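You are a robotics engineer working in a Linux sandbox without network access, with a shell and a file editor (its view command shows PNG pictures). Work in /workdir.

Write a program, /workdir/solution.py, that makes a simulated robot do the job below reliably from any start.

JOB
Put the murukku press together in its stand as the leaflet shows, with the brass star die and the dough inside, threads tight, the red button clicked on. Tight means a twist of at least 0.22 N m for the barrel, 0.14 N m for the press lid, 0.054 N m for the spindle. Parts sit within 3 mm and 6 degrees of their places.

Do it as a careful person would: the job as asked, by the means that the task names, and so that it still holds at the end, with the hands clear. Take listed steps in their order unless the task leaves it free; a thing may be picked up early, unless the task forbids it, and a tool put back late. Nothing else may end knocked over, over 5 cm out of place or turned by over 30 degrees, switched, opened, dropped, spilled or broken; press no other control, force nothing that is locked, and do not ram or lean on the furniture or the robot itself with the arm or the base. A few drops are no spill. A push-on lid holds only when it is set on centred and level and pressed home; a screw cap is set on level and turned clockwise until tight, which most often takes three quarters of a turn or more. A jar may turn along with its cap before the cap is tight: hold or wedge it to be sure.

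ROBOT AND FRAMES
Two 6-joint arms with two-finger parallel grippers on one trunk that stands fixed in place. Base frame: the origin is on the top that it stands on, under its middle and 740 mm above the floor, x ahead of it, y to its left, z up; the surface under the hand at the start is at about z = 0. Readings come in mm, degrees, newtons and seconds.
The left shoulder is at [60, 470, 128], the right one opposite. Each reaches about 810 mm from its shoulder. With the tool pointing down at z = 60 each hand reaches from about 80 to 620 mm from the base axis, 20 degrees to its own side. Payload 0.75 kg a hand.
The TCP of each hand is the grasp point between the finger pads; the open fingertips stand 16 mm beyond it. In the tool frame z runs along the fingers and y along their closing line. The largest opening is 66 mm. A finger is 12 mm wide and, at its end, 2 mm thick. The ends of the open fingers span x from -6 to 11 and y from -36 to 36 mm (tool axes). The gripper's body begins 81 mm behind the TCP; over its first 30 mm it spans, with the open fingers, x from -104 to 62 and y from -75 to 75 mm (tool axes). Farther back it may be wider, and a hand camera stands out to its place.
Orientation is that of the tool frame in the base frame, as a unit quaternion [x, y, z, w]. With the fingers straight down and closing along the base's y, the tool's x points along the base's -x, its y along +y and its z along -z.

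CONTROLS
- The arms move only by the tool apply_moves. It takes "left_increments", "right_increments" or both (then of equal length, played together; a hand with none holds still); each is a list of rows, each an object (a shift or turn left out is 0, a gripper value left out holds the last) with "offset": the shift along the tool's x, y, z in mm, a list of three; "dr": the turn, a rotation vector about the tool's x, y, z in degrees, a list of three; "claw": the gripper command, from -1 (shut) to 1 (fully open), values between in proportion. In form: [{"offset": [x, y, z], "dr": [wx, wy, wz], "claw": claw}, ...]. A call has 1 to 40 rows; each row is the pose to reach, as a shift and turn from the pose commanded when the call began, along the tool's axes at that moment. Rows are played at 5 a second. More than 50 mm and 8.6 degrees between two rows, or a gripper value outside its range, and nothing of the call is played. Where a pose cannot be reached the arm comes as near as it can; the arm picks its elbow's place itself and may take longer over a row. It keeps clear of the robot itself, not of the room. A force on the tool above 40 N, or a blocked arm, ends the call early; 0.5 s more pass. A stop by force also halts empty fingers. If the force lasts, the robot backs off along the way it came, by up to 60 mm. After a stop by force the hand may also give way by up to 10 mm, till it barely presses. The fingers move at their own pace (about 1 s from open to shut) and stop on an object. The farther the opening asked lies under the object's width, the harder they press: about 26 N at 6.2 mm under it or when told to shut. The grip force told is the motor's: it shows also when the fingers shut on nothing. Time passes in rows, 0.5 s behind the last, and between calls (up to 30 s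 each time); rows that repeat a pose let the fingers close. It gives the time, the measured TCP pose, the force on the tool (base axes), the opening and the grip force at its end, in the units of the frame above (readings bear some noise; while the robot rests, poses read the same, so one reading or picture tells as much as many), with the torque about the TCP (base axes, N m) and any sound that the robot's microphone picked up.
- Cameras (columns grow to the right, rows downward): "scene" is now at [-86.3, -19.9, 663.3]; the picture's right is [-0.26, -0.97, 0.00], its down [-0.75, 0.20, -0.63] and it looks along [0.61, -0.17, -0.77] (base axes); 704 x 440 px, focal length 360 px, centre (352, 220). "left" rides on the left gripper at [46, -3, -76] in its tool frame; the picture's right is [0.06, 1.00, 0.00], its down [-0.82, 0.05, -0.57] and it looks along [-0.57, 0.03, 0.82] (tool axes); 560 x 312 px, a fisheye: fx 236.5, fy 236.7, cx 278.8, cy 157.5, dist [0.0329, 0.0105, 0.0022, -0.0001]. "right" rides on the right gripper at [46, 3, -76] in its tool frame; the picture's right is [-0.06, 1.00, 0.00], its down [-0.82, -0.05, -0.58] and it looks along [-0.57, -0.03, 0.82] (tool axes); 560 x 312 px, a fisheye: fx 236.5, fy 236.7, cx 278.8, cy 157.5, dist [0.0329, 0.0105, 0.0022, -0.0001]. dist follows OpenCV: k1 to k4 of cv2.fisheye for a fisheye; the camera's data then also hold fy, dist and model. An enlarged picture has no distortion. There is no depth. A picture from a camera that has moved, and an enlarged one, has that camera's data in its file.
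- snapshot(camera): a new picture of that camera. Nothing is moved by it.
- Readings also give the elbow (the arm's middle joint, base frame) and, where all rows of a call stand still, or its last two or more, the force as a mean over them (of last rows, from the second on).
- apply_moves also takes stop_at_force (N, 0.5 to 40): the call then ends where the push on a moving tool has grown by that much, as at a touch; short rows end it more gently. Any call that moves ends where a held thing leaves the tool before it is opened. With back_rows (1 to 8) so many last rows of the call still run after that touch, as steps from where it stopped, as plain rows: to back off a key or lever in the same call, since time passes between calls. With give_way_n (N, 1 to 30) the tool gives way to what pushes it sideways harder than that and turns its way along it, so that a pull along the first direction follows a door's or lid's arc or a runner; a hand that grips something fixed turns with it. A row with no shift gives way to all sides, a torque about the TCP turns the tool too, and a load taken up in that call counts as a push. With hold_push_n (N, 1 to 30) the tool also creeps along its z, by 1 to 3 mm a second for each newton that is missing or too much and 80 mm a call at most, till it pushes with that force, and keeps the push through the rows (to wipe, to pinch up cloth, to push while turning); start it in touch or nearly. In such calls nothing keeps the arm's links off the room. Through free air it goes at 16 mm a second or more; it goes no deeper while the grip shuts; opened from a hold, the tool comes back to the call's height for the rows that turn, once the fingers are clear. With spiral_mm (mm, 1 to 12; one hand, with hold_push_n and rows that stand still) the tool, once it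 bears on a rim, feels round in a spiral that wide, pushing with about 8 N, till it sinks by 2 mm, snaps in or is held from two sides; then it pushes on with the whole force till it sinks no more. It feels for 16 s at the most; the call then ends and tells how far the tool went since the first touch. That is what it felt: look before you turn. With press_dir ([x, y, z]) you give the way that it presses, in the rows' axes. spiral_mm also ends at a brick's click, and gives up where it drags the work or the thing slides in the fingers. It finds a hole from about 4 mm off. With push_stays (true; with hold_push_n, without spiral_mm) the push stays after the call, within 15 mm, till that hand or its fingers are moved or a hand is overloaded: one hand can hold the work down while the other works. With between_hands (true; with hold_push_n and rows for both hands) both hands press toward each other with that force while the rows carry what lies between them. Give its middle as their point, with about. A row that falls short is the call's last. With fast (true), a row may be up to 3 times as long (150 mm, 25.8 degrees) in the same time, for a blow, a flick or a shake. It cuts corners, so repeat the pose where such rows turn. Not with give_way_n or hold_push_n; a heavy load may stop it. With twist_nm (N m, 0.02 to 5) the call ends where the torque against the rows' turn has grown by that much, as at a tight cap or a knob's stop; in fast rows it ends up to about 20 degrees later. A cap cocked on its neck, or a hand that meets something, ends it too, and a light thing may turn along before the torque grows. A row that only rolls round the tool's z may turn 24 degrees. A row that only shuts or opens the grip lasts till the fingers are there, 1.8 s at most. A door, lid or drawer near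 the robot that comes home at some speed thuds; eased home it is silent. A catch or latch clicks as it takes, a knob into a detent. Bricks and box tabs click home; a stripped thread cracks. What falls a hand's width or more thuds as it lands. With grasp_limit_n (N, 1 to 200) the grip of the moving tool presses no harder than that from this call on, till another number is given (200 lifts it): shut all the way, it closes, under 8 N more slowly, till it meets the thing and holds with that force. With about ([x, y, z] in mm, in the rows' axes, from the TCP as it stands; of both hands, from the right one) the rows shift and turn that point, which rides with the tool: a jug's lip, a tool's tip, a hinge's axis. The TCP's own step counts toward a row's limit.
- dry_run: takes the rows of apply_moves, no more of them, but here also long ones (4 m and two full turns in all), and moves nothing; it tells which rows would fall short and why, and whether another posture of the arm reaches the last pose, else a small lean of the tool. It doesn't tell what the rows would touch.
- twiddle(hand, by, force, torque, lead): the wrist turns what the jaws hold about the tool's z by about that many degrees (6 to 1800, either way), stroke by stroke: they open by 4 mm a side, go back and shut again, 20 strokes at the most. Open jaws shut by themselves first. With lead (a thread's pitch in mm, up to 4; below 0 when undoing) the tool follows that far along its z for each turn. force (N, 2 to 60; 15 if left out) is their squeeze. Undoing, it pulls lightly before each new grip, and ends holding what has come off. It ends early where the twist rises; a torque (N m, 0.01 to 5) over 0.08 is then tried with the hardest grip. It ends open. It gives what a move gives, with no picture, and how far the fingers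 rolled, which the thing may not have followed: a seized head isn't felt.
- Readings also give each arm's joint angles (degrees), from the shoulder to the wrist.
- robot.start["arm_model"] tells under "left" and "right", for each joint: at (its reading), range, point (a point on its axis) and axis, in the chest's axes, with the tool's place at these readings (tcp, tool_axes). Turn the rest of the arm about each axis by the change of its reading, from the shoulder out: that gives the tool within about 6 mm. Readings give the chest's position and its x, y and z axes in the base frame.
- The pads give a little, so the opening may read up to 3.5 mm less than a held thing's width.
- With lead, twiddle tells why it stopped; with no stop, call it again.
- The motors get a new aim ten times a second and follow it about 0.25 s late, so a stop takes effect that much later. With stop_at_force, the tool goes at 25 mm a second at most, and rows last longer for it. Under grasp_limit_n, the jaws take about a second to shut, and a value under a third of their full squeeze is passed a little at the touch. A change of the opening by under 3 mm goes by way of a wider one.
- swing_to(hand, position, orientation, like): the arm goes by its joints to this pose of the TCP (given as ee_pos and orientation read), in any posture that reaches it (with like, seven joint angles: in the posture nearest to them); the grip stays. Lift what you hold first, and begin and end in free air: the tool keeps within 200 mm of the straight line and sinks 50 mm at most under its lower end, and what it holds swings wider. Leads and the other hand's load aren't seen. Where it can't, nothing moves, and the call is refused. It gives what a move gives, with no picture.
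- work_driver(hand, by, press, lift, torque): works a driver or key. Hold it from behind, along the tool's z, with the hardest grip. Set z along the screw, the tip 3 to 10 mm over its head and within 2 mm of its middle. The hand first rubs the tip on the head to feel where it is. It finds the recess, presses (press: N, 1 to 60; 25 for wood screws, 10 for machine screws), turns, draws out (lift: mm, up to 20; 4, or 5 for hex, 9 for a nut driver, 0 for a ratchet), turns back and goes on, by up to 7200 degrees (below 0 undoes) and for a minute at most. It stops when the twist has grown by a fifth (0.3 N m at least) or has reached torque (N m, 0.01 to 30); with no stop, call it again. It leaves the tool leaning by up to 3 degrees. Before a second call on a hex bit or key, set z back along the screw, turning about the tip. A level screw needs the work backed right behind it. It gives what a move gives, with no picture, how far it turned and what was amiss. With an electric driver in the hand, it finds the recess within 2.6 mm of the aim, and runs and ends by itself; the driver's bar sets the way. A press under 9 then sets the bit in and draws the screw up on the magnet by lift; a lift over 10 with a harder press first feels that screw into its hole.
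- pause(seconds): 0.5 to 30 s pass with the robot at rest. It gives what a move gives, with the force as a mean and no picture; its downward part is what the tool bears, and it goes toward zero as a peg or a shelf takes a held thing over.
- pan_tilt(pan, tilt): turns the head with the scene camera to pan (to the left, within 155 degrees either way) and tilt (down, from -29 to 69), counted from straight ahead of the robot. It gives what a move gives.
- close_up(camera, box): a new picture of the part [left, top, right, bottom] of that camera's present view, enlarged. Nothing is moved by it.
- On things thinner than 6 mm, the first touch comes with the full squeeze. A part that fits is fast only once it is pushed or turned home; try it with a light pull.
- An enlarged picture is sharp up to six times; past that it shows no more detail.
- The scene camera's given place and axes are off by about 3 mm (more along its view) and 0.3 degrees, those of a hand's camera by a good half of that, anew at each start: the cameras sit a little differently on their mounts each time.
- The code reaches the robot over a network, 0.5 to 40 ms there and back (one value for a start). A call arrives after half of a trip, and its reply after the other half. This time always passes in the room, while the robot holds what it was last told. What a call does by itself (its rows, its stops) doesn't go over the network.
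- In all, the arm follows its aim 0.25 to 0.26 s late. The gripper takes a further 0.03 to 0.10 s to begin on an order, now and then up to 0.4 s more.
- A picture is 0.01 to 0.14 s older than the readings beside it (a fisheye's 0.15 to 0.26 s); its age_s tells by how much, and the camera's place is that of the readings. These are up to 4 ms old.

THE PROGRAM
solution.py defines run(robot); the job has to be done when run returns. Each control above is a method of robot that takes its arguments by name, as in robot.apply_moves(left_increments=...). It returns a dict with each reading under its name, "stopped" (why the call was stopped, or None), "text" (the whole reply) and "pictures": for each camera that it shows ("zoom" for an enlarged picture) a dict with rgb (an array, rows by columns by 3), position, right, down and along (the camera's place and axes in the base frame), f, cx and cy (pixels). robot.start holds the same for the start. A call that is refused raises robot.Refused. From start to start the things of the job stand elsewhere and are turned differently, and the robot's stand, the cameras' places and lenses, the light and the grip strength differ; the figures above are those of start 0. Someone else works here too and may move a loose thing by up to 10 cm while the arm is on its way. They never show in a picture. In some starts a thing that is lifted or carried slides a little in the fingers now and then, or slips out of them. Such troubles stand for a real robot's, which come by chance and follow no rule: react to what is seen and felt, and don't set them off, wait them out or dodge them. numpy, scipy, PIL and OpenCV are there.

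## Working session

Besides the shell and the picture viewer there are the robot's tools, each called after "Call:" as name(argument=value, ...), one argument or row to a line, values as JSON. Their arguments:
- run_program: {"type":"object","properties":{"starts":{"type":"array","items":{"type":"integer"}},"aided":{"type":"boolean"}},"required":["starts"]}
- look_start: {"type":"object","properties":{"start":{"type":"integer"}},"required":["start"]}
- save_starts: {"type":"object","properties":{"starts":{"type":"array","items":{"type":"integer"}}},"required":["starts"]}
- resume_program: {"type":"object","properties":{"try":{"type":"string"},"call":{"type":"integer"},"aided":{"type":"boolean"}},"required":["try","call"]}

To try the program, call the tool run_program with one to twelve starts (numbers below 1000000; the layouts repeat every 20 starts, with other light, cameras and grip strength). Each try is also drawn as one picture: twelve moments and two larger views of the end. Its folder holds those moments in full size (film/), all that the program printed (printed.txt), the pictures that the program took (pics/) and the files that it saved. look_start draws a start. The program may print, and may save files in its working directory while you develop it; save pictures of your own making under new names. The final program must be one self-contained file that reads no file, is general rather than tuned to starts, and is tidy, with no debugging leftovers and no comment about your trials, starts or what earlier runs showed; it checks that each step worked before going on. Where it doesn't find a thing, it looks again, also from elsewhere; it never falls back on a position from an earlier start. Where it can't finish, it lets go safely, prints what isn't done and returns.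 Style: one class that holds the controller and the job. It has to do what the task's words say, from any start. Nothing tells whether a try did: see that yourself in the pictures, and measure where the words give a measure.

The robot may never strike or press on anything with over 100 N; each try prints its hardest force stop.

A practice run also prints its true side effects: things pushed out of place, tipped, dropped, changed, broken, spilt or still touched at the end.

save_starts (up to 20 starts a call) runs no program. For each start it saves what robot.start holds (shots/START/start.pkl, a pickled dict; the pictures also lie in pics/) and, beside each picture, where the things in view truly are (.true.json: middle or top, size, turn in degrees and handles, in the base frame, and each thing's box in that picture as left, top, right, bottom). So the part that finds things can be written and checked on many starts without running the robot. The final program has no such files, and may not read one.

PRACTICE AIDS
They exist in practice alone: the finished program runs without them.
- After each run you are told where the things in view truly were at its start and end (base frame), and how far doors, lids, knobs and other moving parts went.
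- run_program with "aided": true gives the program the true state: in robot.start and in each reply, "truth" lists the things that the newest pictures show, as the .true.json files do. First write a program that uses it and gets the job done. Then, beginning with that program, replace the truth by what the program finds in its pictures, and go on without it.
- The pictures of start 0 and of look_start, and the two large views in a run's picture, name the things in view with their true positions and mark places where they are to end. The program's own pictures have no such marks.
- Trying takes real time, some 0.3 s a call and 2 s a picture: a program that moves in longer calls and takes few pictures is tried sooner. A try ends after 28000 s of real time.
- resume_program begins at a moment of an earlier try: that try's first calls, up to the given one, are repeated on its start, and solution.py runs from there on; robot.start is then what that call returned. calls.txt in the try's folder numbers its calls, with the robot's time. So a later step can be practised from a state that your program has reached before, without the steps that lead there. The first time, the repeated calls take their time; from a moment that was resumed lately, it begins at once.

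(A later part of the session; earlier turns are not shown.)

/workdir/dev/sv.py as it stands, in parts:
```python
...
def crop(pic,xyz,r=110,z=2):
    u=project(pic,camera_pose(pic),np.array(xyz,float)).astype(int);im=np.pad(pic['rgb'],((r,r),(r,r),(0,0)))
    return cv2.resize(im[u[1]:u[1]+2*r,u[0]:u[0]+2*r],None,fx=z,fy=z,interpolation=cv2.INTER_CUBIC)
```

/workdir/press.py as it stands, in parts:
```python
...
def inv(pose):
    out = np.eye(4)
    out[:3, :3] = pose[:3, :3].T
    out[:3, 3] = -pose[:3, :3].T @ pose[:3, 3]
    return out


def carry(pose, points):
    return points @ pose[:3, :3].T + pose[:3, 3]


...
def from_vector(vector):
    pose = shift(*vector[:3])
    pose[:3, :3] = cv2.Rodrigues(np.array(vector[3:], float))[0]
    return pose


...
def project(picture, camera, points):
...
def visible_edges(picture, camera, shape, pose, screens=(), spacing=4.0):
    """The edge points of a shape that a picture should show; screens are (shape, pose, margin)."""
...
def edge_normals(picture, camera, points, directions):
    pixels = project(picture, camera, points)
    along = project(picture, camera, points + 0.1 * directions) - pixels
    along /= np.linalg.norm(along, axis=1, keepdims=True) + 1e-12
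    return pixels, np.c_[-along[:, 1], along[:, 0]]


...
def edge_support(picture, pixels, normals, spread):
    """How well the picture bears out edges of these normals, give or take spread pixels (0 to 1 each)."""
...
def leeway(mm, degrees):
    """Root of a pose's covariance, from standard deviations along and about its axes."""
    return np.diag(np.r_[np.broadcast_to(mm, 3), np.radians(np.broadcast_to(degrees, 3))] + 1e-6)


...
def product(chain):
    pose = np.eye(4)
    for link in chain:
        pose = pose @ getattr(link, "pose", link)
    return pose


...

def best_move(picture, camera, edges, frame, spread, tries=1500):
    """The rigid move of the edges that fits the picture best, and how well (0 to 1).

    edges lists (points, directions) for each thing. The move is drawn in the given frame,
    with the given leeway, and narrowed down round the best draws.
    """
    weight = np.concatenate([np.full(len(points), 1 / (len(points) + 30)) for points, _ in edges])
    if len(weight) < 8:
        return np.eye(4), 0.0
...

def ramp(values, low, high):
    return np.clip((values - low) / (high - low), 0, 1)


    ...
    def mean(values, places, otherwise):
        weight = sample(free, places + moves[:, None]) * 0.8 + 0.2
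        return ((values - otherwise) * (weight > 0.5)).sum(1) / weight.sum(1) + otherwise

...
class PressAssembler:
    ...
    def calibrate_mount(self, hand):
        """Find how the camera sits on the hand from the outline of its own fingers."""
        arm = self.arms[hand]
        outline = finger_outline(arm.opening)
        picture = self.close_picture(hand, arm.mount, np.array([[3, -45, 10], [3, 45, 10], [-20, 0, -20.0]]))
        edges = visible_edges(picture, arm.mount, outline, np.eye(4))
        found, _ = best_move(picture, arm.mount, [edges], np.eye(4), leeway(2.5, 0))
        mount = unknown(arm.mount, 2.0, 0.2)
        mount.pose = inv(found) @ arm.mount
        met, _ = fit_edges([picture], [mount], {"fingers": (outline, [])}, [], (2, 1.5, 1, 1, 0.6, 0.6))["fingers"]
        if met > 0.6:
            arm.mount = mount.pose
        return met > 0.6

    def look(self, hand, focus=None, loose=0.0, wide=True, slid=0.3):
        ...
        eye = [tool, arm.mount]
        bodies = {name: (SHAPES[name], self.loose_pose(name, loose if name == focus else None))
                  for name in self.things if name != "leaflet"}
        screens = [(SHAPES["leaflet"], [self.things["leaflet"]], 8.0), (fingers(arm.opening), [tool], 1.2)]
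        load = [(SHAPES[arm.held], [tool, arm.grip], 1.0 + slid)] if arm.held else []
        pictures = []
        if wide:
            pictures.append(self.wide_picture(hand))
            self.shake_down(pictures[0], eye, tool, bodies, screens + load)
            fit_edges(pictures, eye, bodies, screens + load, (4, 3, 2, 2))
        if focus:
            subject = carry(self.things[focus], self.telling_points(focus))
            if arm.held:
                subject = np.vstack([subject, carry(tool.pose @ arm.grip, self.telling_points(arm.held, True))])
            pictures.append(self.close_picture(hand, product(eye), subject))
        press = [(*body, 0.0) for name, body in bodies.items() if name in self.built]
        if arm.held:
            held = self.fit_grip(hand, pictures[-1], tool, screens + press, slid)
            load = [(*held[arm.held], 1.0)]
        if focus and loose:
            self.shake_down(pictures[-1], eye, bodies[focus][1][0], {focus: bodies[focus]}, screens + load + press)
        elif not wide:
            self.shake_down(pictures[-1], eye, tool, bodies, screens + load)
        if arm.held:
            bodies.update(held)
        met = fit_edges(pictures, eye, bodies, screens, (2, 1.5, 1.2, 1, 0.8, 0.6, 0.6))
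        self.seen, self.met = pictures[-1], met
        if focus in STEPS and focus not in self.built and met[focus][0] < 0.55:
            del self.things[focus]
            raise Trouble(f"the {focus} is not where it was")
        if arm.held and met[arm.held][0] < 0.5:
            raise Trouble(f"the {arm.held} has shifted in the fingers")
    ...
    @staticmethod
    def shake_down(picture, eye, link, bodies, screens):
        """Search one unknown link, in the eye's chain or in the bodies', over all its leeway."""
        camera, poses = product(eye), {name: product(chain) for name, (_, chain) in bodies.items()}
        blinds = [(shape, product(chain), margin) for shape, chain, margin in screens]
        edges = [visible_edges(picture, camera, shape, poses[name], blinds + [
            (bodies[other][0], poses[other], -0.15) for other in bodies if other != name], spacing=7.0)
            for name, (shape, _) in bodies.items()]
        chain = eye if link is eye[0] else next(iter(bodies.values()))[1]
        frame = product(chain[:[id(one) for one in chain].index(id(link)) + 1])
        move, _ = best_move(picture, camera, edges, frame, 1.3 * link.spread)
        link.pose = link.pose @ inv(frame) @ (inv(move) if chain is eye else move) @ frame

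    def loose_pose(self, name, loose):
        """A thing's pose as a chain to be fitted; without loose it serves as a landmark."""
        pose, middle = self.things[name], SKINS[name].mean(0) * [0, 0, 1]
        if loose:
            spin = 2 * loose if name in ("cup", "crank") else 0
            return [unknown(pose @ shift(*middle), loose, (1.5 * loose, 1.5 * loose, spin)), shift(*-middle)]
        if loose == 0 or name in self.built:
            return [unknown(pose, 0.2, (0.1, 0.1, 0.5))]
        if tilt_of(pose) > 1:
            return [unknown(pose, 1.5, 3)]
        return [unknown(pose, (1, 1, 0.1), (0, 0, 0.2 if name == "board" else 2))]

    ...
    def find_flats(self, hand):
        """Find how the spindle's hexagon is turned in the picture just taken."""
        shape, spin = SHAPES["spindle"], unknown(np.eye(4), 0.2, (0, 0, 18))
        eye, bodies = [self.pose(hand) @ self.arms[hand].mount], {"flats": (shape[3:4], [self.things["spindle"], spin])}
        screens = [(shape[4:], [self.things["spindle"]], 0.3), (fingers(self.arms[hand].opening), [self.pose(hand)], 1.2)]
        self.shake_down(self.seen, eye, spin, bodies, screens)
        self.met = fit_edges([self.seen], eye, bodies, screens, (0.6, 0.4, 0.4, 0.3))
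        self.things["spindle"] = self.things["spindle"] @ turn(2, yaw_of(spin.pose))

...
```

```bash
cd /workdir && cat dev/hooks.py dev/sol_dev.py dev/replay022.py dev/t_plan.py dev/sh.py; ls runs; nproc; free -m; df -h /workdir
```

```text
"""development helpers: overlays, logging, truth"""
import sys,time,pickle,json; sys.path.insert(0,'/workdir')
import numpy as np, cv2, press
from press import *
from PIL import Image
np.set_printoptions(precision=1,suppress=True,linewidth=200)
NAME={'die cup':'cup','dough roll':'dough','press crank':'crank','press lid':'lid','end button':'button','iron stand':'stand','press board':'board'}
def overlay(picture,eye,bodies,screens):
    cam=product(eye);img=picture['rgb'].copy();poses={n:product(c) for n,(s,c) in bodies.items()}
    for k,(n,(s,c)) in enumerate(bodies.items()):
        oth=[(bodies[o][0],poses[o],-.15) for o in bodies if o!=n]+[(a,product(b),m) for a,b,m in screens]
        P,D=visible_edges(picture,cam,s,poses[n],oth,spacing=6)
        for u in project(picture,cam,P):cv2.circle(img,(int(u[0]*16),int(u[1]*16)),12,(0,255,255) if len(c)>1 else (255,0,255),-1,cv2.LINE_AA,4)
    return img
STATE={'n':0,'save':True,'last':None}
_fit=press.fit_edges
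def fit_logged(pictures,eye,bodies,screens,reaches):
    out=_fit(pictures,eye,bodies,screens,reaches);STATE['last']=(pictures,eye,bodies,screens);return out
press.fit_edges=fit_logged
def dump(tag=''):
    pictures,eye,bodies,screens=STATE['last'];STATE['n']+=1
    for k,p in enumerate(pictures):
        Image.fromarray(overlay(p,eye,bodies,screens)).save(f"v{STATE['n']:03d}{'abc'[k]}.jpg",quality=92)
    pickle.dump(([{a:b for a,b in p.items() if isinstance(a,str) and a not in('smooth','colours','tints')} for p in pictures],product(eye),{n:product(c) for n,(s,c) in bodies.items()},[(s,product(c),m) for s,c,m in screens]),open(f"v{STATE['n']:03d}.pkl",'wb'))
    return STATE['n']
def things_from_truth(tr):
    out={}
    for t in tr:
        n=NAME.get(t['name'],t['name']);P=shift(t['centre'][0],t['centre'][1],t['foot_top_z'][0])@turn(2,t['yaw'])
        if n=='crank':P=P@shift(-31.8)
        if n=='leaflet':P=shift(t['centre'][0],t['centre'][1],12)
        if n=='board':
            P=shift(t['centre'][0]-65,t['centre'][1],12);out['mat']=P@shift(-100,-150);out['holder']=P@shift(20,-250);out['leaflet']=P@shift(233,200)
        out[n]=P
    return out
def fmt(P): return f"[{P[0,3]:.1f} {P[1,3]:.1f} {P[2,3]:.1f}] tilt {np.degrees(P[0,2]):.1f},{np.degrees(P[1,2]):.1f} yaw {yaw_of(P):.0f}"
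def sheet(ims,cols,name='tmp/a.png',scale=1):
    ims=[np.array(Image.open(i).convert('RGB')) if isinstance(i,str) else i for i in ims]
    h=max(i.shape[0] for i in ims);w=max(i.shape[1] for i in ims);W=np.zeros((h*-(-len(ims)//cols),w*cols,3),np.uint8)
    for k,i in enumerate(ims):W[k//cols*h:k//cols*h+i.shape[0],k%cols*w:k%cols*w+i.shape[1]]=i
    if scale!=1:W=cv2.resize(W,None,fx=scale,fy=scale,interpolation=cv2.INTER_AREA)
    Image.fromarray(W).save('/workdir/'+name)

import os
LOOKS=sys.stdout
if '/workdir'!=os.getcwd():sys.stdout=open('log.txt','w',buffering=1);LOOKS=open('looks.txt','w')
class Counter:
    def __init__(s,robot):s.r=robot;s.n=0;s.start=robot.start;s.Refused=robot.Refused;s.truth={t['name']:t for t in robot.start.get('truth',[])};s.log=open('replies.txt','w')
    def __getattr__(s,k):
        f=getattr(s.r,k)
        def g(**kw):
            s.n+=1;r=f(**kw)
            for t in r.get('truth') or []:s.truth[t['name']]=t
            if k not in('snapshot','close_up'):print(s.n,k,{a:(len(b) if 'incr' in a else b) for a,b in kw.items()},r['text'],file=s.log,flush=True)
            return r
        return g
LIMIT=[5,1300];LENIENT=["dough","star die","piston"]
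RNAME={v:k for k,v in NAME.items()}
import traceback
class Dev(PressAssembler):
    """logs what the job does"""
    def __init__(self,robot):
        super().__init__(Counter(robot));self.t0=time.process_time()
    def true(self,n):
        t=self.robot.truth.get(RNAME.get(n,n));return f"T{t['centre'][:2]} z{t['foot_top_z']} y{t['yaw']:.0f} t{t['tilt']}" if t else ''
    def say(self,*a):print(f"c{self.robot.n} t{self.reply['time']:.0f} v{STATE['n']}",*a,flush=True)
    def extra(self):
        t=self.reply['text'].split('\n');k=[i for i,l in enumerate(t) if l.startswith('head pan')]
        k=k[0] if k else len(t)
        return ' '.join([l[:70] for l in t[:k] if not l.startswith(('left_','right_','chest','time'))][1:]+[l[:70] for l in t[k+1:]])
    def brief(self,h,tag,*names):
        r=self.reply;arm=self.arms[h]
        self.say(tag,f"F{r[h+'_wrist_force']} Mz{r[h+'_torque'][2]} w{r[h+'_gripper_width']}",fmt(self.pose(h)@arm.grip) if arm.held else fmt(self.pose(h)@shift(*PINCH)@turn(1,180)),self.extra(),*[n+':'+self.true(n) for n in names])
    def look(self,hand,focus=None,*a,**k):
        H0=self.pose(hand);arm=self.arms[hand];held=arm.held
        try:return super().look(hand,focus,*a,**k)
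        finally:
            H=self.pose(hand);met=getattr(self,'met',{});rest=[(m,c) for n,(m,c) in met.items() if n not in(focus,held)]
            print(f"v{dump()} c{self.robot.n} {hand[0]} {focus} dH {H[:3,3]-H0[:3,3]} {apart(H,H0)[1]:.1f}d",' '.join(f'{n}:{m:.2f}/{c}' for n,(m,c) in met.items() if n in(focus,held)),
              'rest %.2f'%(sum(m*c for m,c in rest)/(1+sum(c for m,c in rest))),('held '+fmt(H@arm.grip) if held else (fmt(self.things[focus]) if focus in self.things else '')),self.true(held or focus),file=LOOKS,flush=True)
    def overview(self):
        p=super().overview();STATE['n']+=1;Image.fromarray(p['rgb']).save(f"v{STATE['n']:03d}s.jpg",quality=90);pickle.dump(p,open(f"v{STATE['n']:03d}s.pkl",'wb'));return p
    def survey(self,*a,**k):
        super().survey(*a,**k);self.say('survey',f'cpu {time.process_time()-self.t0:.0f}','stand',fmt(self.things['stand']),self.true('stand'),*[f"| {n} {fmt(self.things[n]) if tilt_of(self.things[n])>1 else self.things[n][:3,3].round()}" if n in self.things else f'| {n} NONE' for n in STEPS if n not in self.built])
    def plan_bringing(self,name,*a,**k):
        plan,direct=super().plan_bringing(name,*a,**k)
        self.say('PLAN',name,'direct' if direct else 'RELAY',f'{plan.cost:.2f}',plan.hand,joints_for(plan.hand,plan.place@inv(plan.grip)).round(),'pitch',round(180-tilt_of(plan.grip)));return plan,direct
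    def take(self,name,plan):
        super().take(name,plan);self.brief(plan.hand,'took',name)
    def held_miss(self,hand,*a,**k):
        r=super().held_miss(hand,*a,**k);print('    miss %.1f %.1f'%r[:2],file=LOOKS);return r
    def feed(self,hand,*a,**k):
        try:super().feed(hand,*a,**k)
        finally:self.brief(hand,'fed',self.arms[hand].held)
    def bear(self,hand,force):
        super().bear(hand,force)
        if self.arms[hand].held in('crank','button','spindle'):self.brief(hand,f'  bear {force}')
    def stroke(self,hand,name):
        r=super().stroke(hand,name);self.brief(hand,f'  stroke {self.turned[name]:.0f} {r}',name);return r
    def check(self,hand,name,*a,**k):
        self.miss=None
        P=self.things[name]
        try:super().check(hand,name,*a,**k)
        except Trouble:
            if name not in LENIENT:raise
            self.say('CHECK FAILED, ignored');self.things[name]=self.seat(name)@turn(2,yaw_of(inv(self.seat(name))@P))
        finally:self.say('CHECK',name,self.miss,self.true(name))
    def fit(self,name):
        try:super().fit(name)
        except Exception as e:
            self.say('TROUBLE',repr(e)[:200],[f'{f.name}:{f.lineno}' for f in traceback.extract_tb(e.__traceback__) if 'press' in f.filename]);raise
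    def find_flats(self,hand):
        super().find_flats(hand);dump();self.say('FLATS',self.met,'%.1f'%(yaw_of(self.things['spindle'])%60),self.true('spindle'))
    def look_round(self,hand,name,pose):
        super().look_round(hand,name,pose);self.say('look_round',name,fmt(self.things[name]) if name in self.things else None,self.true(name))
    def attempt(self,action,*a):
        try:return super().attempt(action,*a)
        except TimeoutError:return False
    def recover(self):
        self.troubles=getattr(self,'troubles',0)+1
        if (self.troubles>LIMIT[0] or self.reply['time']>LIMIT[1]) and len(self.built)<10:raise TimeoutError
        self.say('recover',[(a.held,a.opening) for a in self.arms.values()]);super().recover()
    def run(self):
        try:super().run()
        except BaseException:traceback.print_exc(file=sys.stdout);raise
        finally:self.say('END cpu %.0f'%(time.process_time()-self.t0))
import sys; sys.path.insert(0,'/workdir/dev')
from hooks import *
def run(robot):
    Dev(robot).run()
"""passive replay of the looks of an old run with the present look()"""
import sys,re; sys.path.insert(0,'/workdir/dev')
from rp import *
import press
run=sys.argv[1];lo,hi=(int(a) for a in sys.argv[2:4]) if len(sys.argv)>3 else (0,999)
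d='/workdir/runs/'+run.replace('_','_start')
replies=[]
for l in open(d+'/replies.txt'):
    m=re.match(r'(\d+) \w+ \{',l)
    if m:replies.append((int(m.group(1)),{}))
    m=re.match(r'((left|right)_(ee_pos|orientation|gripper_width)): (.*)',l)
    if m:replies[-1][1][m.group(1)]=json.loads(m.group(4))
class R:
    def __init__(s):
        pics={}
        for c in('left','right','scene'):
            j=json.load(open(f'{d}/pics/000_{c}.json'));j['rgb']=np.array(Image.open(f'{d}/pics/000_{c}.png').convert('RGB'));pics[c]=j
        s.start=dict(replies[0][1],pictures=pics)
A=PressAssembler(R());queue=[]
A.wide_picture=lambda c:dict(queue.pop(0));A.close_picture=lambda *a:dict(queue.pop(0))
k=0;stand=None;prev={}
for l in open(d+'/looks.txt'):
    if l[0]!='v':continue
    w=l.split();v,c,hand,focus=int(w[0][1:]),int(w[1][1:]),{'l':'left','r':'right'}[w[2]],None if w[3]=='None' else w[3]
    if v>hi:break
    while k<len(replies) and replies[k][0]<=c:
        if 'left_ee_pos' in replies[k][1]:A.note(replies[k][1])
        k+=1
    pics,cam,poses,scr=load(run,v);arm=A.arms[hand];tool=scr[1][1];arm.mount=inv(tool)@cam
    held=list(poses)[-1] if ' held ' in l else None
    bad='dH [0. 0. 0.]' in l
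    if v<lo:
        if not bad:
            link=A.belief(hand);S=link.spread@link.spread.T;M=leeway(.7,.15)**2;K=S@np.linalg.inv(S+M)
            link.pose=link.prior@from_vector(K@to_vector(inv(link.prior)@tool));Si=np.linalg.inv(link.spread);link.doubt=Si@(S-K@S)@Si.T;A.learn(hand,link)
        continue
    if stand is None:stand=poses['stand']
    A.things={n:P for n,P in poses.items() if n!=held};A.things['leaflet']=scr[0][1];A.things['stand']=stand;A.built=['stand']
    T=re.search(r'z\[([-\d.]+),',l);zt=float(T.group(1)) if T else None
    for n in STEPS:
        if n in A.things and np.hypot(*(A.things[n]-stand)[:2,3])<12:
            z=12+STEPS[n].rest-(THREADS[n].travel if n in THREADS else 0)
            if n==focus and not held and zt is not None:z=zt
            else:A.built.append(n)
            A.things[n]=shift(*stand[:2,3],z)@turn(2,yaw_of(A.things[n]))
    arm.held=held;arm.grip=inv(tool)@poses[held] if held else None
    wide=len(pics)==2 or not focus;onpress=focus in A.things and np.hypot(*(A.things[focus]-stand)[:2,3])<12
    loose=0
    if focus and not held and wide:loose=3 if not onpress else 0 if bad or re.search(r'tilt -?0.0,-?0.0',l) else 2
    queue[:]=pics;H0=A.pose(hand);t=time.time();err=''
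    try:A.look(hand,focus,loose,wide,2 if held and wide else .3)
    except Exception as e:
        if not isinstance(e,getattr(press,'Trouble',RuntimeError)):raise
        err=str(e)
    met=A.met;rest=[(m,c) for n,(m,c) in met.items() if n not in(focus,held)];H=A.pose(hand)
    old=re.search(r'((\w+:[\d.]+/\d+ )*)rest ([\d.]+)',l)
    miss=(A.things[focus]-shift(*stand[:2,3],zt))[:3,3] if loose and onpress and focus in A.things else ''
    print(f'v{v}',hand[0],focus,'W' if wide else ' ',loose,'dH',H[:3,3]-H0[:3,3],'vs old',(H-tool)[:3,3],' '.join(f'{n}:{m:.2f}/{c}' for n,(m,c) in met.items() if n in(focus,held)),'rest %.2f'%(sum(m*c for m,c in rest)/(1+sum(c for m,c in rest))),'| old',old.group(0),'|',miss,err,'%.1fs'%(time.time()-t),flush=True)
    if os.environ.get('SHOW'):
        pictures,eye,bodies,screens=STATE['last']
        for i,p in enumerate(pictures):Image.fromarray(overlay(p,eye,bodies,screens)).save(f'/workdir/tmp/r{v}{"ab"[i]}.png')
from sv import *
class Off(PressAssembler):
    def __init__(s,things):
        s.things=things;s.built=['stand'];s.arms={h:SimpleNamespace(error=np.zeros(18),held=None) for h in SIDE}
if __name__=='__main__':
  for i in [int(a) for a in sys.argv[1:]] or IDS:
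    t0=time.process_time();s=Off(pickle.load(open(f'/workdir/tmp/things{i}.pkl','rb')));out=f'{i}'
    for n in STEPS:
        if n not in s.things:out+=f' |{n} NONE';s.things[n]=s.rest(n);s.built.append(n);continue
        for k in range(3):
            try:plan,direct=s.plan_bringing(n)
            except Trouble as e:out+=f' |{n[:3]} FAIL';break
            out+=f' |{n[:3]} {plan.hand[0]}{plan.cost:.1f} p{180-tilt_of(plan.grip):.0f}'+('' if direct else ' RELAY')
            if direct:break
            s.things[n]=plan.place
        s.things[n]=s.rest(n)@shift(0,0,-THREADS[n].travel if n in THREADS else 0);s.built.append(n)
    print(out,f'{time.process_time()-t0:.0f}s',flush=True)
import sys,glob; sys.path.insert(0,'/workdir/dev')
from hooks import *
d=glob.glob(f'/workdir/runs/{sys.argv[1]}*')[0] if '_' not in sys.argv[1] else '/workdir/runs/'+sys.argv[1].replace('_','_start')
cols=int(sys.argv[2]);sc=float(sys.argv[3]);fs=[]
for a in sys.argv[4:]:
    fs+=sorted(glob.glob(f'{d}/v{int(a):03d}?.jpg'))[-1:] if a.isdigit() else sorted(glob.glob(f'{d}/{a}'))
sheet(fs,cols,scale=sc)
002_start11
003_start17
004_start17
005_start17
006_start1
006_start12
006_start15
006_start4
006_start7
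006_start9
007_start15
008_start15
008_start17
009_start15
010_start15
010_start16
011_start13
011_start16
012_start16
012_start8
013_start15
013_start16
014_start16
015_start13
015_start16
016_start16
017_start16
017_start17
018_start16
018_start17
019_start0
019_start1
019_start2
019_start3
019_start4
019_start5
019_start6
019_start7
019_start8
019_start9
020_start10
020_start11
020_start13
020_start14
020_start16
020_start17
020_start18
020_start19
021_start13
021_start17
021_start5
022_start0
022_start1
022_start11
022_start14
022_start16
022_start18
022_start2
022_start4
022_start8
2
               total        used        free      shared  buff/cache   available
Mem:            3987         353        3465          13         400        3633
Swap:              0           0           0
Filesystem      Size  Used Avail Use% Mounted on
/dev/vda        252G  6.1G   76G   8% /
```

```bash
cd /workdir && sed -n 806,830p press.py; cat dev/rp.py; cp press.py solution.py; cp press.py dev/press_v3.py; python3 dev/replay022.py 022_14 66 104
```

```text
    def survey(self):
        """Find the board, with all that is fixed on it, and the loose parts from the head's camera."""
        for hand in SIDE:
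            self.park(hand)
        picture = self.overview()
        self.find_parts(picture, self.find_board(picture))

    def find_board(self, picture):
        """Fit the board and the stand, when they are not yet known, and the camera's true pose, which is returned."""
        camera, known = unknown(camera_pose(picture), (3, 3, 5), 0.3), "board" in self.things
        if known:
            board, stand = (unknown(self.things[name]) for name in ("board", "stand"))
        else:
            merit, pose = self.spot(picture, camera.pose, "stand", [0])
            if merit < 0.25:
                raise Trouble("the stand is not in sight")
            board, stand = unknown(shift(*pose[:3, 3]), (8, 8, 0), (0, 0, 8)), unknown(pose, (6, 6, 0), (0, 0, 5))
            self.shake_down(picture, [camera], board, {"board": (SHAPES["board"], [board])}, [])
        bodies = {name: (SHAPES[name], [board, shift(*offset)]) for name, offset in FITTINGS.items()}
        bodies.update(board=(SHAPES["board"], [board]), stand=(SHAPES["stand"], [stand]))
        screens = [(*bodies["leaflet"], 8.0)]
        marks = {name: body for name, body in bodies.items() if name != "leaflet"}
        if fit_edges([picture], [camera], marks, screens, (10, 8, 6, 4, 3, 2, 1.5, 1.5))["board"][0] < 0.5:
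            raise Trouble("the board is not in sight")
"""replay stored looks"""
import sys,glob; sys.path.insert(0,'/workdir/dev')
from hooks import *
def load(run,n):
    return pickle.load(open(f'/workdir/runs/{run.replace("_","_start")}/v{n:03d}.pkl','rb'))
def raw(run,n,k=-1):return load(run,n)[0][k]['rgb']
v66 r barrel   0 dH [-0.   0.4 -1.6] vs old [-0.8  0.5  0.2] barrel:0.96/132 lid:0.95/601 rest 0.74 | old barrel:0.96/135 lid:0.95/601 rest 0.76 |   1.0s
v67 r barrel   0 dH [ 0.3  0.5 -0.4] vs old [-0.7  0.5 -0.8] barrel:0.95/127 lid:0.95/601 rest 0.79 | old barrel:0.97/130 lid:0.95/601 rest 0.76 |   0.9s
v68 r barrel   0 dH [ 0.6  0.  -0.4] vs old [-0.4  0.4 -0.2] barrel:0.91/122 lid:0.94/602 rest 0.76 | old barrel:0.90/124 lid:0.94/602 rest 0.77 |   1.3s
v69 r lid W 2 dH [-0.7  1.5 -1.2] vs old [-1.1  0.5 -1.1] lid:0.83/997 rest 0.82 | old lid:0.84/997 rest 0.85 | [ 0.4  0.8 -2.9]  1.8s
v70 r lid W 0 dH [0. 0. 0.] vs old [2.  2.1 5.6] lid:0.40/1016 rest 0.62 | old lid:0.40/1016 rest 0.61 |  the lid is not where it was 1.1s
v72 r lid W 2 dH [-1.8  0.1 -3.4] vs old [-0.5  1.4 -0.5] lid:0.81/1011 rest 0.66 | old lid:0.81/1012 rest 0.67 | [-0.   0.1 -4.8]  1.9s
v73 r lid W 0 dH [-0.4 -0.2  4.2] vs old [-0.3  0.5 -0. ] lid:0.72/1014 rest 0.67 | old lid:0.68/1015 rest 0.68 |   1.7s
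v74 r lid   0 dH [0. 0. 0.] vs old [-1.7 -0.7 -3.8] lid:0.45/790 rest 0.64 | old lid:0.39/789 rest 0.66 |  the lid is not where it was 1.5s
v76 r lid W 2 dH [-0.7 -0.4 -3.6] vs old [ 0.3  0.7 -0.3] lid:0.82/1012 rest 0.66 | old lid:0.82/1012 rest 0.66 | [ 0.6 -0.5 -4.6]  2.2s
v77 r lid W 0 dH [-1.7 -0.2  2. ] vs old [-0.2  0.7 -0.3] lid:0.64/1018 rest 0.71 | old lid:0.63/1018 rest 0.70 |   1.8s
v78 r lid   0 dH [0.6 1.6 5.1] vs old [-0.4  0.4  0.3] lid:0.98/790 rest 0.86 | old lid:0.97/790 rest 0.85 |   1.3s
v79 r lid   0 dH [ 0.7  0.1 -1.8] vs old [-0.2  0.3  0.2] lid:0.98/790 rest 0.60 | old lid:0.98/790 rest 0.64 |   1.4s
v80 r lid   0 dH [0.6 1.4 0.1] vs old [-0.4  0.3 -0. ] lid:0.99/786 rest 0.77 | old lid:0.98/786 rest 0.76 |   1.1s
v81 r lid   0 dH [-0.1  0.5 -1.3] vs old [-0.2  0.2 -0. ] lid:0.98/785 rest 0.72 | old lid:0.99/785 rest 0.70 |   1.3s
v82 r lid   0 dH [0.3 1.  0.5] vs old [-0.3  0.4  0.2] lid:0.98/786 rest 0.66 | old lid:0.98/787 rest 0.64 |   1.4s
v83 r lid   0 dH [ 0.1 -0.8  0. ] vs old [-0.5  0.4  0. ] lid:0.99/786 rest 0.85 | old lid:0.99/786 rest 0.81 |   1.5s
v84 r lid   0 dH [ 0.1  0.9 -0. ] vs old [-0.4  0.4 -0.1] lid:0.98/787 rest 0.69 | old lid:0.99/787 rest 0.69 |   1.3s
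v85 r lid W 2 dH [ 1.1  1.1 -7.3] vs old [-0.1  0.4  0.1] lid:0.84/997 rest 0.60 | old lid:0.84/995 rest 0.59 | [ 2.3  1.7 -5.4]  2.3s
v86 r spindle W 3 dH [-0.5  0.7  2.5] vs old [-0.   0.5 -0.1] spindle:0.95/759 rest 0.80 | old spindle:0.94/682 rest 0.80 |   1.6s
v87 r spindle   0 dH [ 0.6 -0.5  2.8] vs old [ 0.4  0.2 -0.5] spindle:1.00/610 rest 0.00 | old spindle:0.99/540 rest 0.50 |   0.8s
v88 r spindle   0 dH [0.7 0.  0.5] vs old [ 0.4  0.2 -0.2] spindle:0.99/592 rest 0.00 | old spindle:0.98/526 rest 0.00 |   0.7s
v89 r spindle   0 dH [ 0.3  0.2 -1.6] vs old [0.3 0.1 0. ] spindle:0.99/604 rest 0.00 | old spindle:0.99/536 rest 0.00 |   0.7s
v90 r spindle   0 dH [0.4 0.9 0.1] vs old [ 0.3  0.  -0.1] spindle:0.98/595 rest 0.00 | old spindle:0.98/531 rest 0.00 |   0.7s
v91 r spindle   0 dH [-0.4 -0.4 -0.6] vs old [ 0.4  0.1 -0.1] spindle:0.99/602 rest 0.00 | old spindle:0.99/539 rest 0.00 |   0.7s
v92 r lid W 0 dH [-1.1  0.5  1. ] vs old [-0.4  0.4  0. ] lid:0.86/387 spindle:0.95/552 rest 0.89 | old lid:0.86/387 spindle:0.94/500 rest 0.89 |   1.8s
v93 r lid   0 dH [ 0.1  0.6 -1.9] vs old [-0.4  0.3  0. ] lid:0.87/337 spindle:0.99/390 rest 0.82 | old lid:0.87/339 spindle:0.99/352 rest 0.81 |   1.3s
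v94 r lid   0 dH [ 0.1 -0.3  1.4] vs old [-0.4  0.3 -0.1] lid:0.89/337 spindle:0.99/393 rest 0.81 | old lid:0.90/335 spindle:0.99/354 rest 0.80 |   1.2s
v95 r lid   0 dH [0.1 0.1 0.3] vs old [-0.4  0.3  0. ] lid:0.89/342 spindle:1.00/392 rest 0.82 | old lid:0.89/342 spindle:0.99/354 rest 0.81 |   1.3s
v96 r lid   0 dH [ 0.   0.  -0.1] vs old [-0.4  0.3  0. ] lid:0.89/345 spindle:0.98/391 rest 0.76 | old lid:0.89/346 spindle:0.99/352 rest 0.76 |   1.3s
v97 r lid   0 dH [0.  0.3 0.1] vs old [-0.3  0.3 -0. ] lid:0.84/356 spindle:0.97/387 rest 0.79 | old lid:0.85/357 spindle:0.98/352 rest 0.80 |   1.3s
v98 r lid   0 dH [-0.2 -0.3  0. ] vs old [-0.1  0.1 -0.1] lid:0.91/357 spindle:0.98/392 rest 0.80 | old lid:0.91/357 spindle:0.97/352 rest 0.79 |   1.2s
v99 r lid   0 dH [-0.5  0.1  0. ] vs old [-0.4  0.3 -0. ] lid:0.93/356 spindle:0.97/392 rest 0.77 | old lid:0.92/356 spindle:0.98/353 rest 0.77 |   1.3s
v100 r lid   0 dH [0.1 0.1 0. ] vs old [-0.4  0.3 -0. ] lid:0.93/357 spindle:0.98/391 rest 0.80 | old lid:0.93/357 spindle:0.98/354 rest 0.79 |   1.2s
v101 r lid   0 dH [ 0.1  0.4 -0.7] vs old [-0.4  0.3  0.1] lid:0.93/358 spindle:0.97/390 rest 0.78 | old lid:0.93/358 spindle:0.98/350 rest 0.77 |   1.0s
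v102 r spindle W 2 dH [-1.2  0.4 -6.9] vs old [-0.4  0.5 -0.1] spindle:0.86/740 rest 0.83 | old spindle:0.86/662 rest 0.82 | [-0.  -0.6 -6.5]  1.4s
v103 r spindle W 2 dH [0.6 2.  6.9] vs old [-0.1  0.7 -0.7] spindle:0.90/759 rest 0.72 | old spindle:0.90/688 rest 0.72 | [2.4 4.6 1.4]  1.3s
v104 r spindle W 2 dH [-1.7  0.3  0.6] vs old [-0.4  0.5 -0.3] spindle:0.95/747 rest 0.92 | old spindle:0.96/664 rest 0.92 | [0.8 0.9 1.1]  1.5s
```

```bash
cd /workdir && python3 dev/sh.py 022_14 4 0.8 'v070?.jpg' 'v072?.jpg' 'v102?.jpg' 'v085?.jpg'
```

```text
(no output)
```

View /workdir/tmp/a.png

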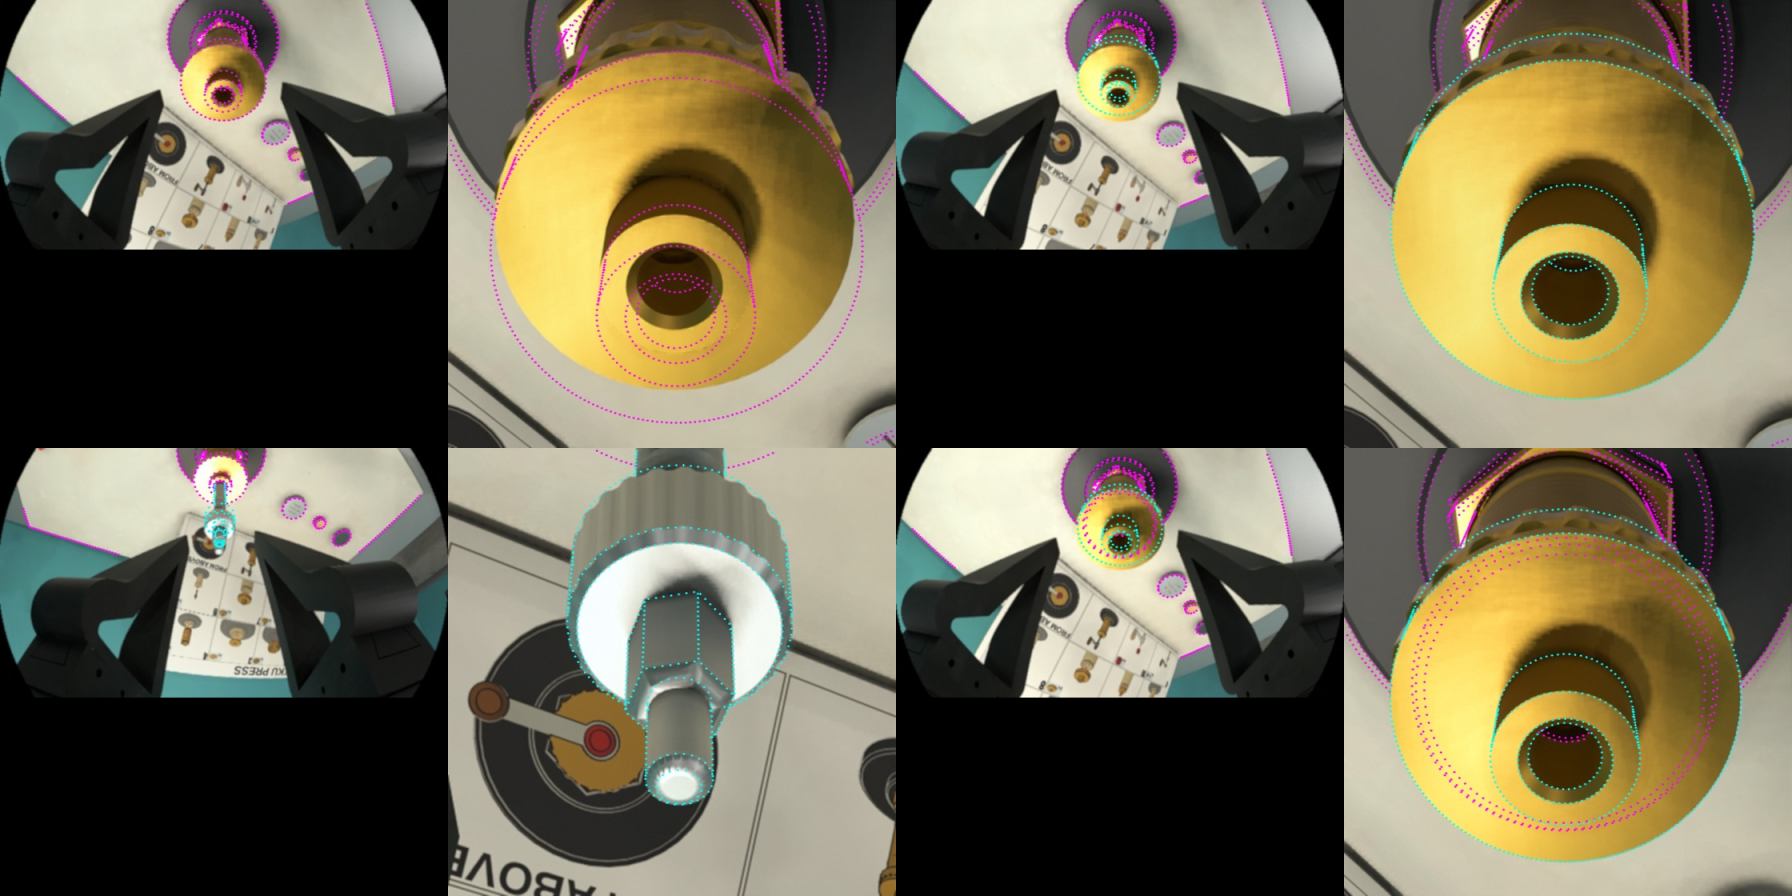

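```bash
cd /workdir && cat > tmp/ed1.py <<'EOF'
import re
s=open('press.py').read()
a=s.index('def best_move(');b=s.index('def ramp(')
s=s[:a]+'''def best_move(views, camera, frame, spread, tries=1500):
    """The rigid move of some edges that fits the pictures best.

    views lists each picture with the (points, directions) of each thing in it. The move is drawn in
    the given frame, with the given leeway, and narrowed down round the best draws.
    """
    eye, random = inv(frame) @ camera, np.random.default_rng(0)
    free = np.diag(spread) > 1e-5
    draws, marks = random.normal(size=(tries, 6)) * free, []

    def seen(picture, local, draws):
        moves = draws @ spread.T
        turned = local @ Rotation.from_rotvec(moves[:, 3:]).as_matrix().transpose(0, 2, 1)
        return project(picture, eye, (turned + moves[:, None, :3]).astype(np.float32))

    for picture, edges in views:
        weight = np.concatenate([np.full(len(points), 1 / (len(points) + 30)) for points, _ in edges])
        if len(weight) >= 8:
            some = np.linspace(0, len(weight) - 1, min(len(weight), 260)).astype(int)
            points, directions = (np.vstack(column)[some] for column in zip(*edges))
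            pixels, normals = edge_normals(picture, camera, points, directions)
            local = carry(inv(frame), points)
            scatter = np.median(np.linalg.norm(seen(picture, local, draws[:40]) - pixels, axis=2))
            marks.append((picture, local, normals, scatter, weight[some] / weight[some].sum()))
    if not marks:
        return np.eye(4)
    for width in (0.4, 0.2, 0.1, 0.05):
        merit = np.mean([edge_support(picture, seen(picture, local, draws), normals, max(2.0, 0.9 * width * scatter)) @ weight
                         for picture, local, normals, scatter, weight in marks], axis=0)
        order = np.argsort(0.003 * (draws ** 2).sum(1) - merit)
        best = draws[order[0]]
        draws = np.repeat(draws[order[:int(width * 100)]], int(tries / width / 170), axis=0)
        draws += 0.8 * width * random.normal(size=draws.shape) * free * random.random((len(draws), 1))
    return frame @ from_vector(spread @ best) @ inv(frame)


'''+s[b:]
s=s.replace('''found, _ = best_move(picture, arm.mount, [edges], np.eye(4), leeway(2.5, 0))''','''found = best_move([(picture, [edges])], arm.mount, np.eye(4), leeway(2.5, 0))''')
a=s.index('    def shake_down(');b=s.index('    def loose_pose(')
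s=s[:a]+'''    def shake_down(pictures, eye, link, bodies, screens):
        """Search one unknown link, in the eye's chain or in the bodies', over all its leeway."""
        camera, poses = product(eye), {name: product(chain) for name, (_, chain) in bodies.items()}
        blinds = [(shape, product(chain), margin) for shape, chain, margin in screens]
        views = [(picture, [visible_edges(picture, camera, shape, poses[name], blinds + [
            (bodies[other][0], poses[other], -0.15) for other in bodies if other != name], spacing=7.0)
            for name, (shape, _) in bodies.items()]) for picture in pictures]
        chain = eye if link is eye[0] else next(iter(bodies.values()))[1]
        frame = product(chain[:[id(one) for one in chain].index(id(link)) + 1])
        move = best_move(views, camera, frame, 1.3 * link.spread)
        link.pose = link.pose @ inv(frame) @ (inv(move) if chain is eye else move) @ frame

'''+s[b:]
s=s.replace('self.shake_down(picture,','self.shake_down([picture],').replace('self.shake_down(self.seen,','self.shake_down([self.seen],').replace('self.shake_down(pictures[0],','self.shake_down(pictures,')
s=s.replace('''        if focus and loose:
            self.shake_down(pictures[-1], eye, bodies[focus][1][0], {focus: bodies[focus]}, screens + load + press)
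        elif not wide:
            self.shake_down(pictures[-1], eye, tool, bodies, screens + load)
''','''        if focus and loose:
            self.shake_down(pictures[-1:], eye, bodies[focus][1][0], {focus: bodies[focus]}, screens + load + press)
        elif focus:
            self.shake_down(pictures, eye, tool, bodies, screens + load)
''')
open('press.py','w').write(s)
EOF
python3 tmp/ed1.py && SHOW=1 python3 dev/replay022.py 022_14 69 78
```

```text
v69 r lid W 2 dH [ 0.9  1.  -0.3] vs old [ 0.3 -0.2  0.1] lid:0.83/997 rest 0.84 | old lid:0.84/997 rest 0.85 | [ 0.8  0.8 -1.7]  2.4s
v70 r lid W 0 dH [-0.5 -1.1 -0.3] vs old [1.9 0.8 5.6] lid:0.83/1013 rest 0.65 | old lid:0.40/1016 rest 0.61 |   2.7s
v72 r lid W 2 dH [-1.2 -0.2 -3.3] vs old [ 0.2  0.9 -0.4] lid:0.81/1011 rest 0.67 | old lid:0.81/1012 rest 0.67 | [-0.  -0.  -4.8]  2.1s
v73 r lid W 0 dH [0.7 0.7 3.3] vs old [ 1.4  1.1 -0.8] lid:0.83/1016 rest 0.79 | old lid:0.68/1015 rest 0.68 |   3.1s
v74 r lid   0 dH [0. 0. 0.] vs old [-0.5 -0.4 -4.4] lid:0.44/789 rest 0.67 | old lid:0.39/789 rest 0.66 |  the lid is not where it was 1.3s
v76 r lid W 2 dH [-1.  -0.9 -3.1] vs old [ 0.2 -0.   0.2] lid:0.82/1012 rest 0.66 | old lid:0.82/1012 rest 0.66 | [-0.2 -0.7 -4.1]  2.4s
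v77 r lid W 0 dH [-0.8  0.4  1.2] vs old [ 0.7  0.7 -0.6] lid:0.68/1019 rest 0.72 | old lid:0.63/1018 rest 0.70 |   2.8s
v78 r lid   0 dH [0.7 1.4 5.2] vs old [0.4 0.1 0.1] lid:0.96/790 rest 0.86 | old lid:0.97/790 rest 0.85 |   1.3s
```

```bash
cd /workdir && python3 - <<'EOF'
from PIL import Image
import numpy as np
ims=[Image.open(f'tmp/{n}.png').crop((130,0,560,230)).resize((1290,690),Image.BICUBIC) for n in('r70a','r72a')]
W=Image.new('RGB',(1290,1380));W.paste(ims[0],(0,0));W.paste(ims[1],(0,690));W.save('tmp/a.png')
EOF
```

```text
(no output)
```

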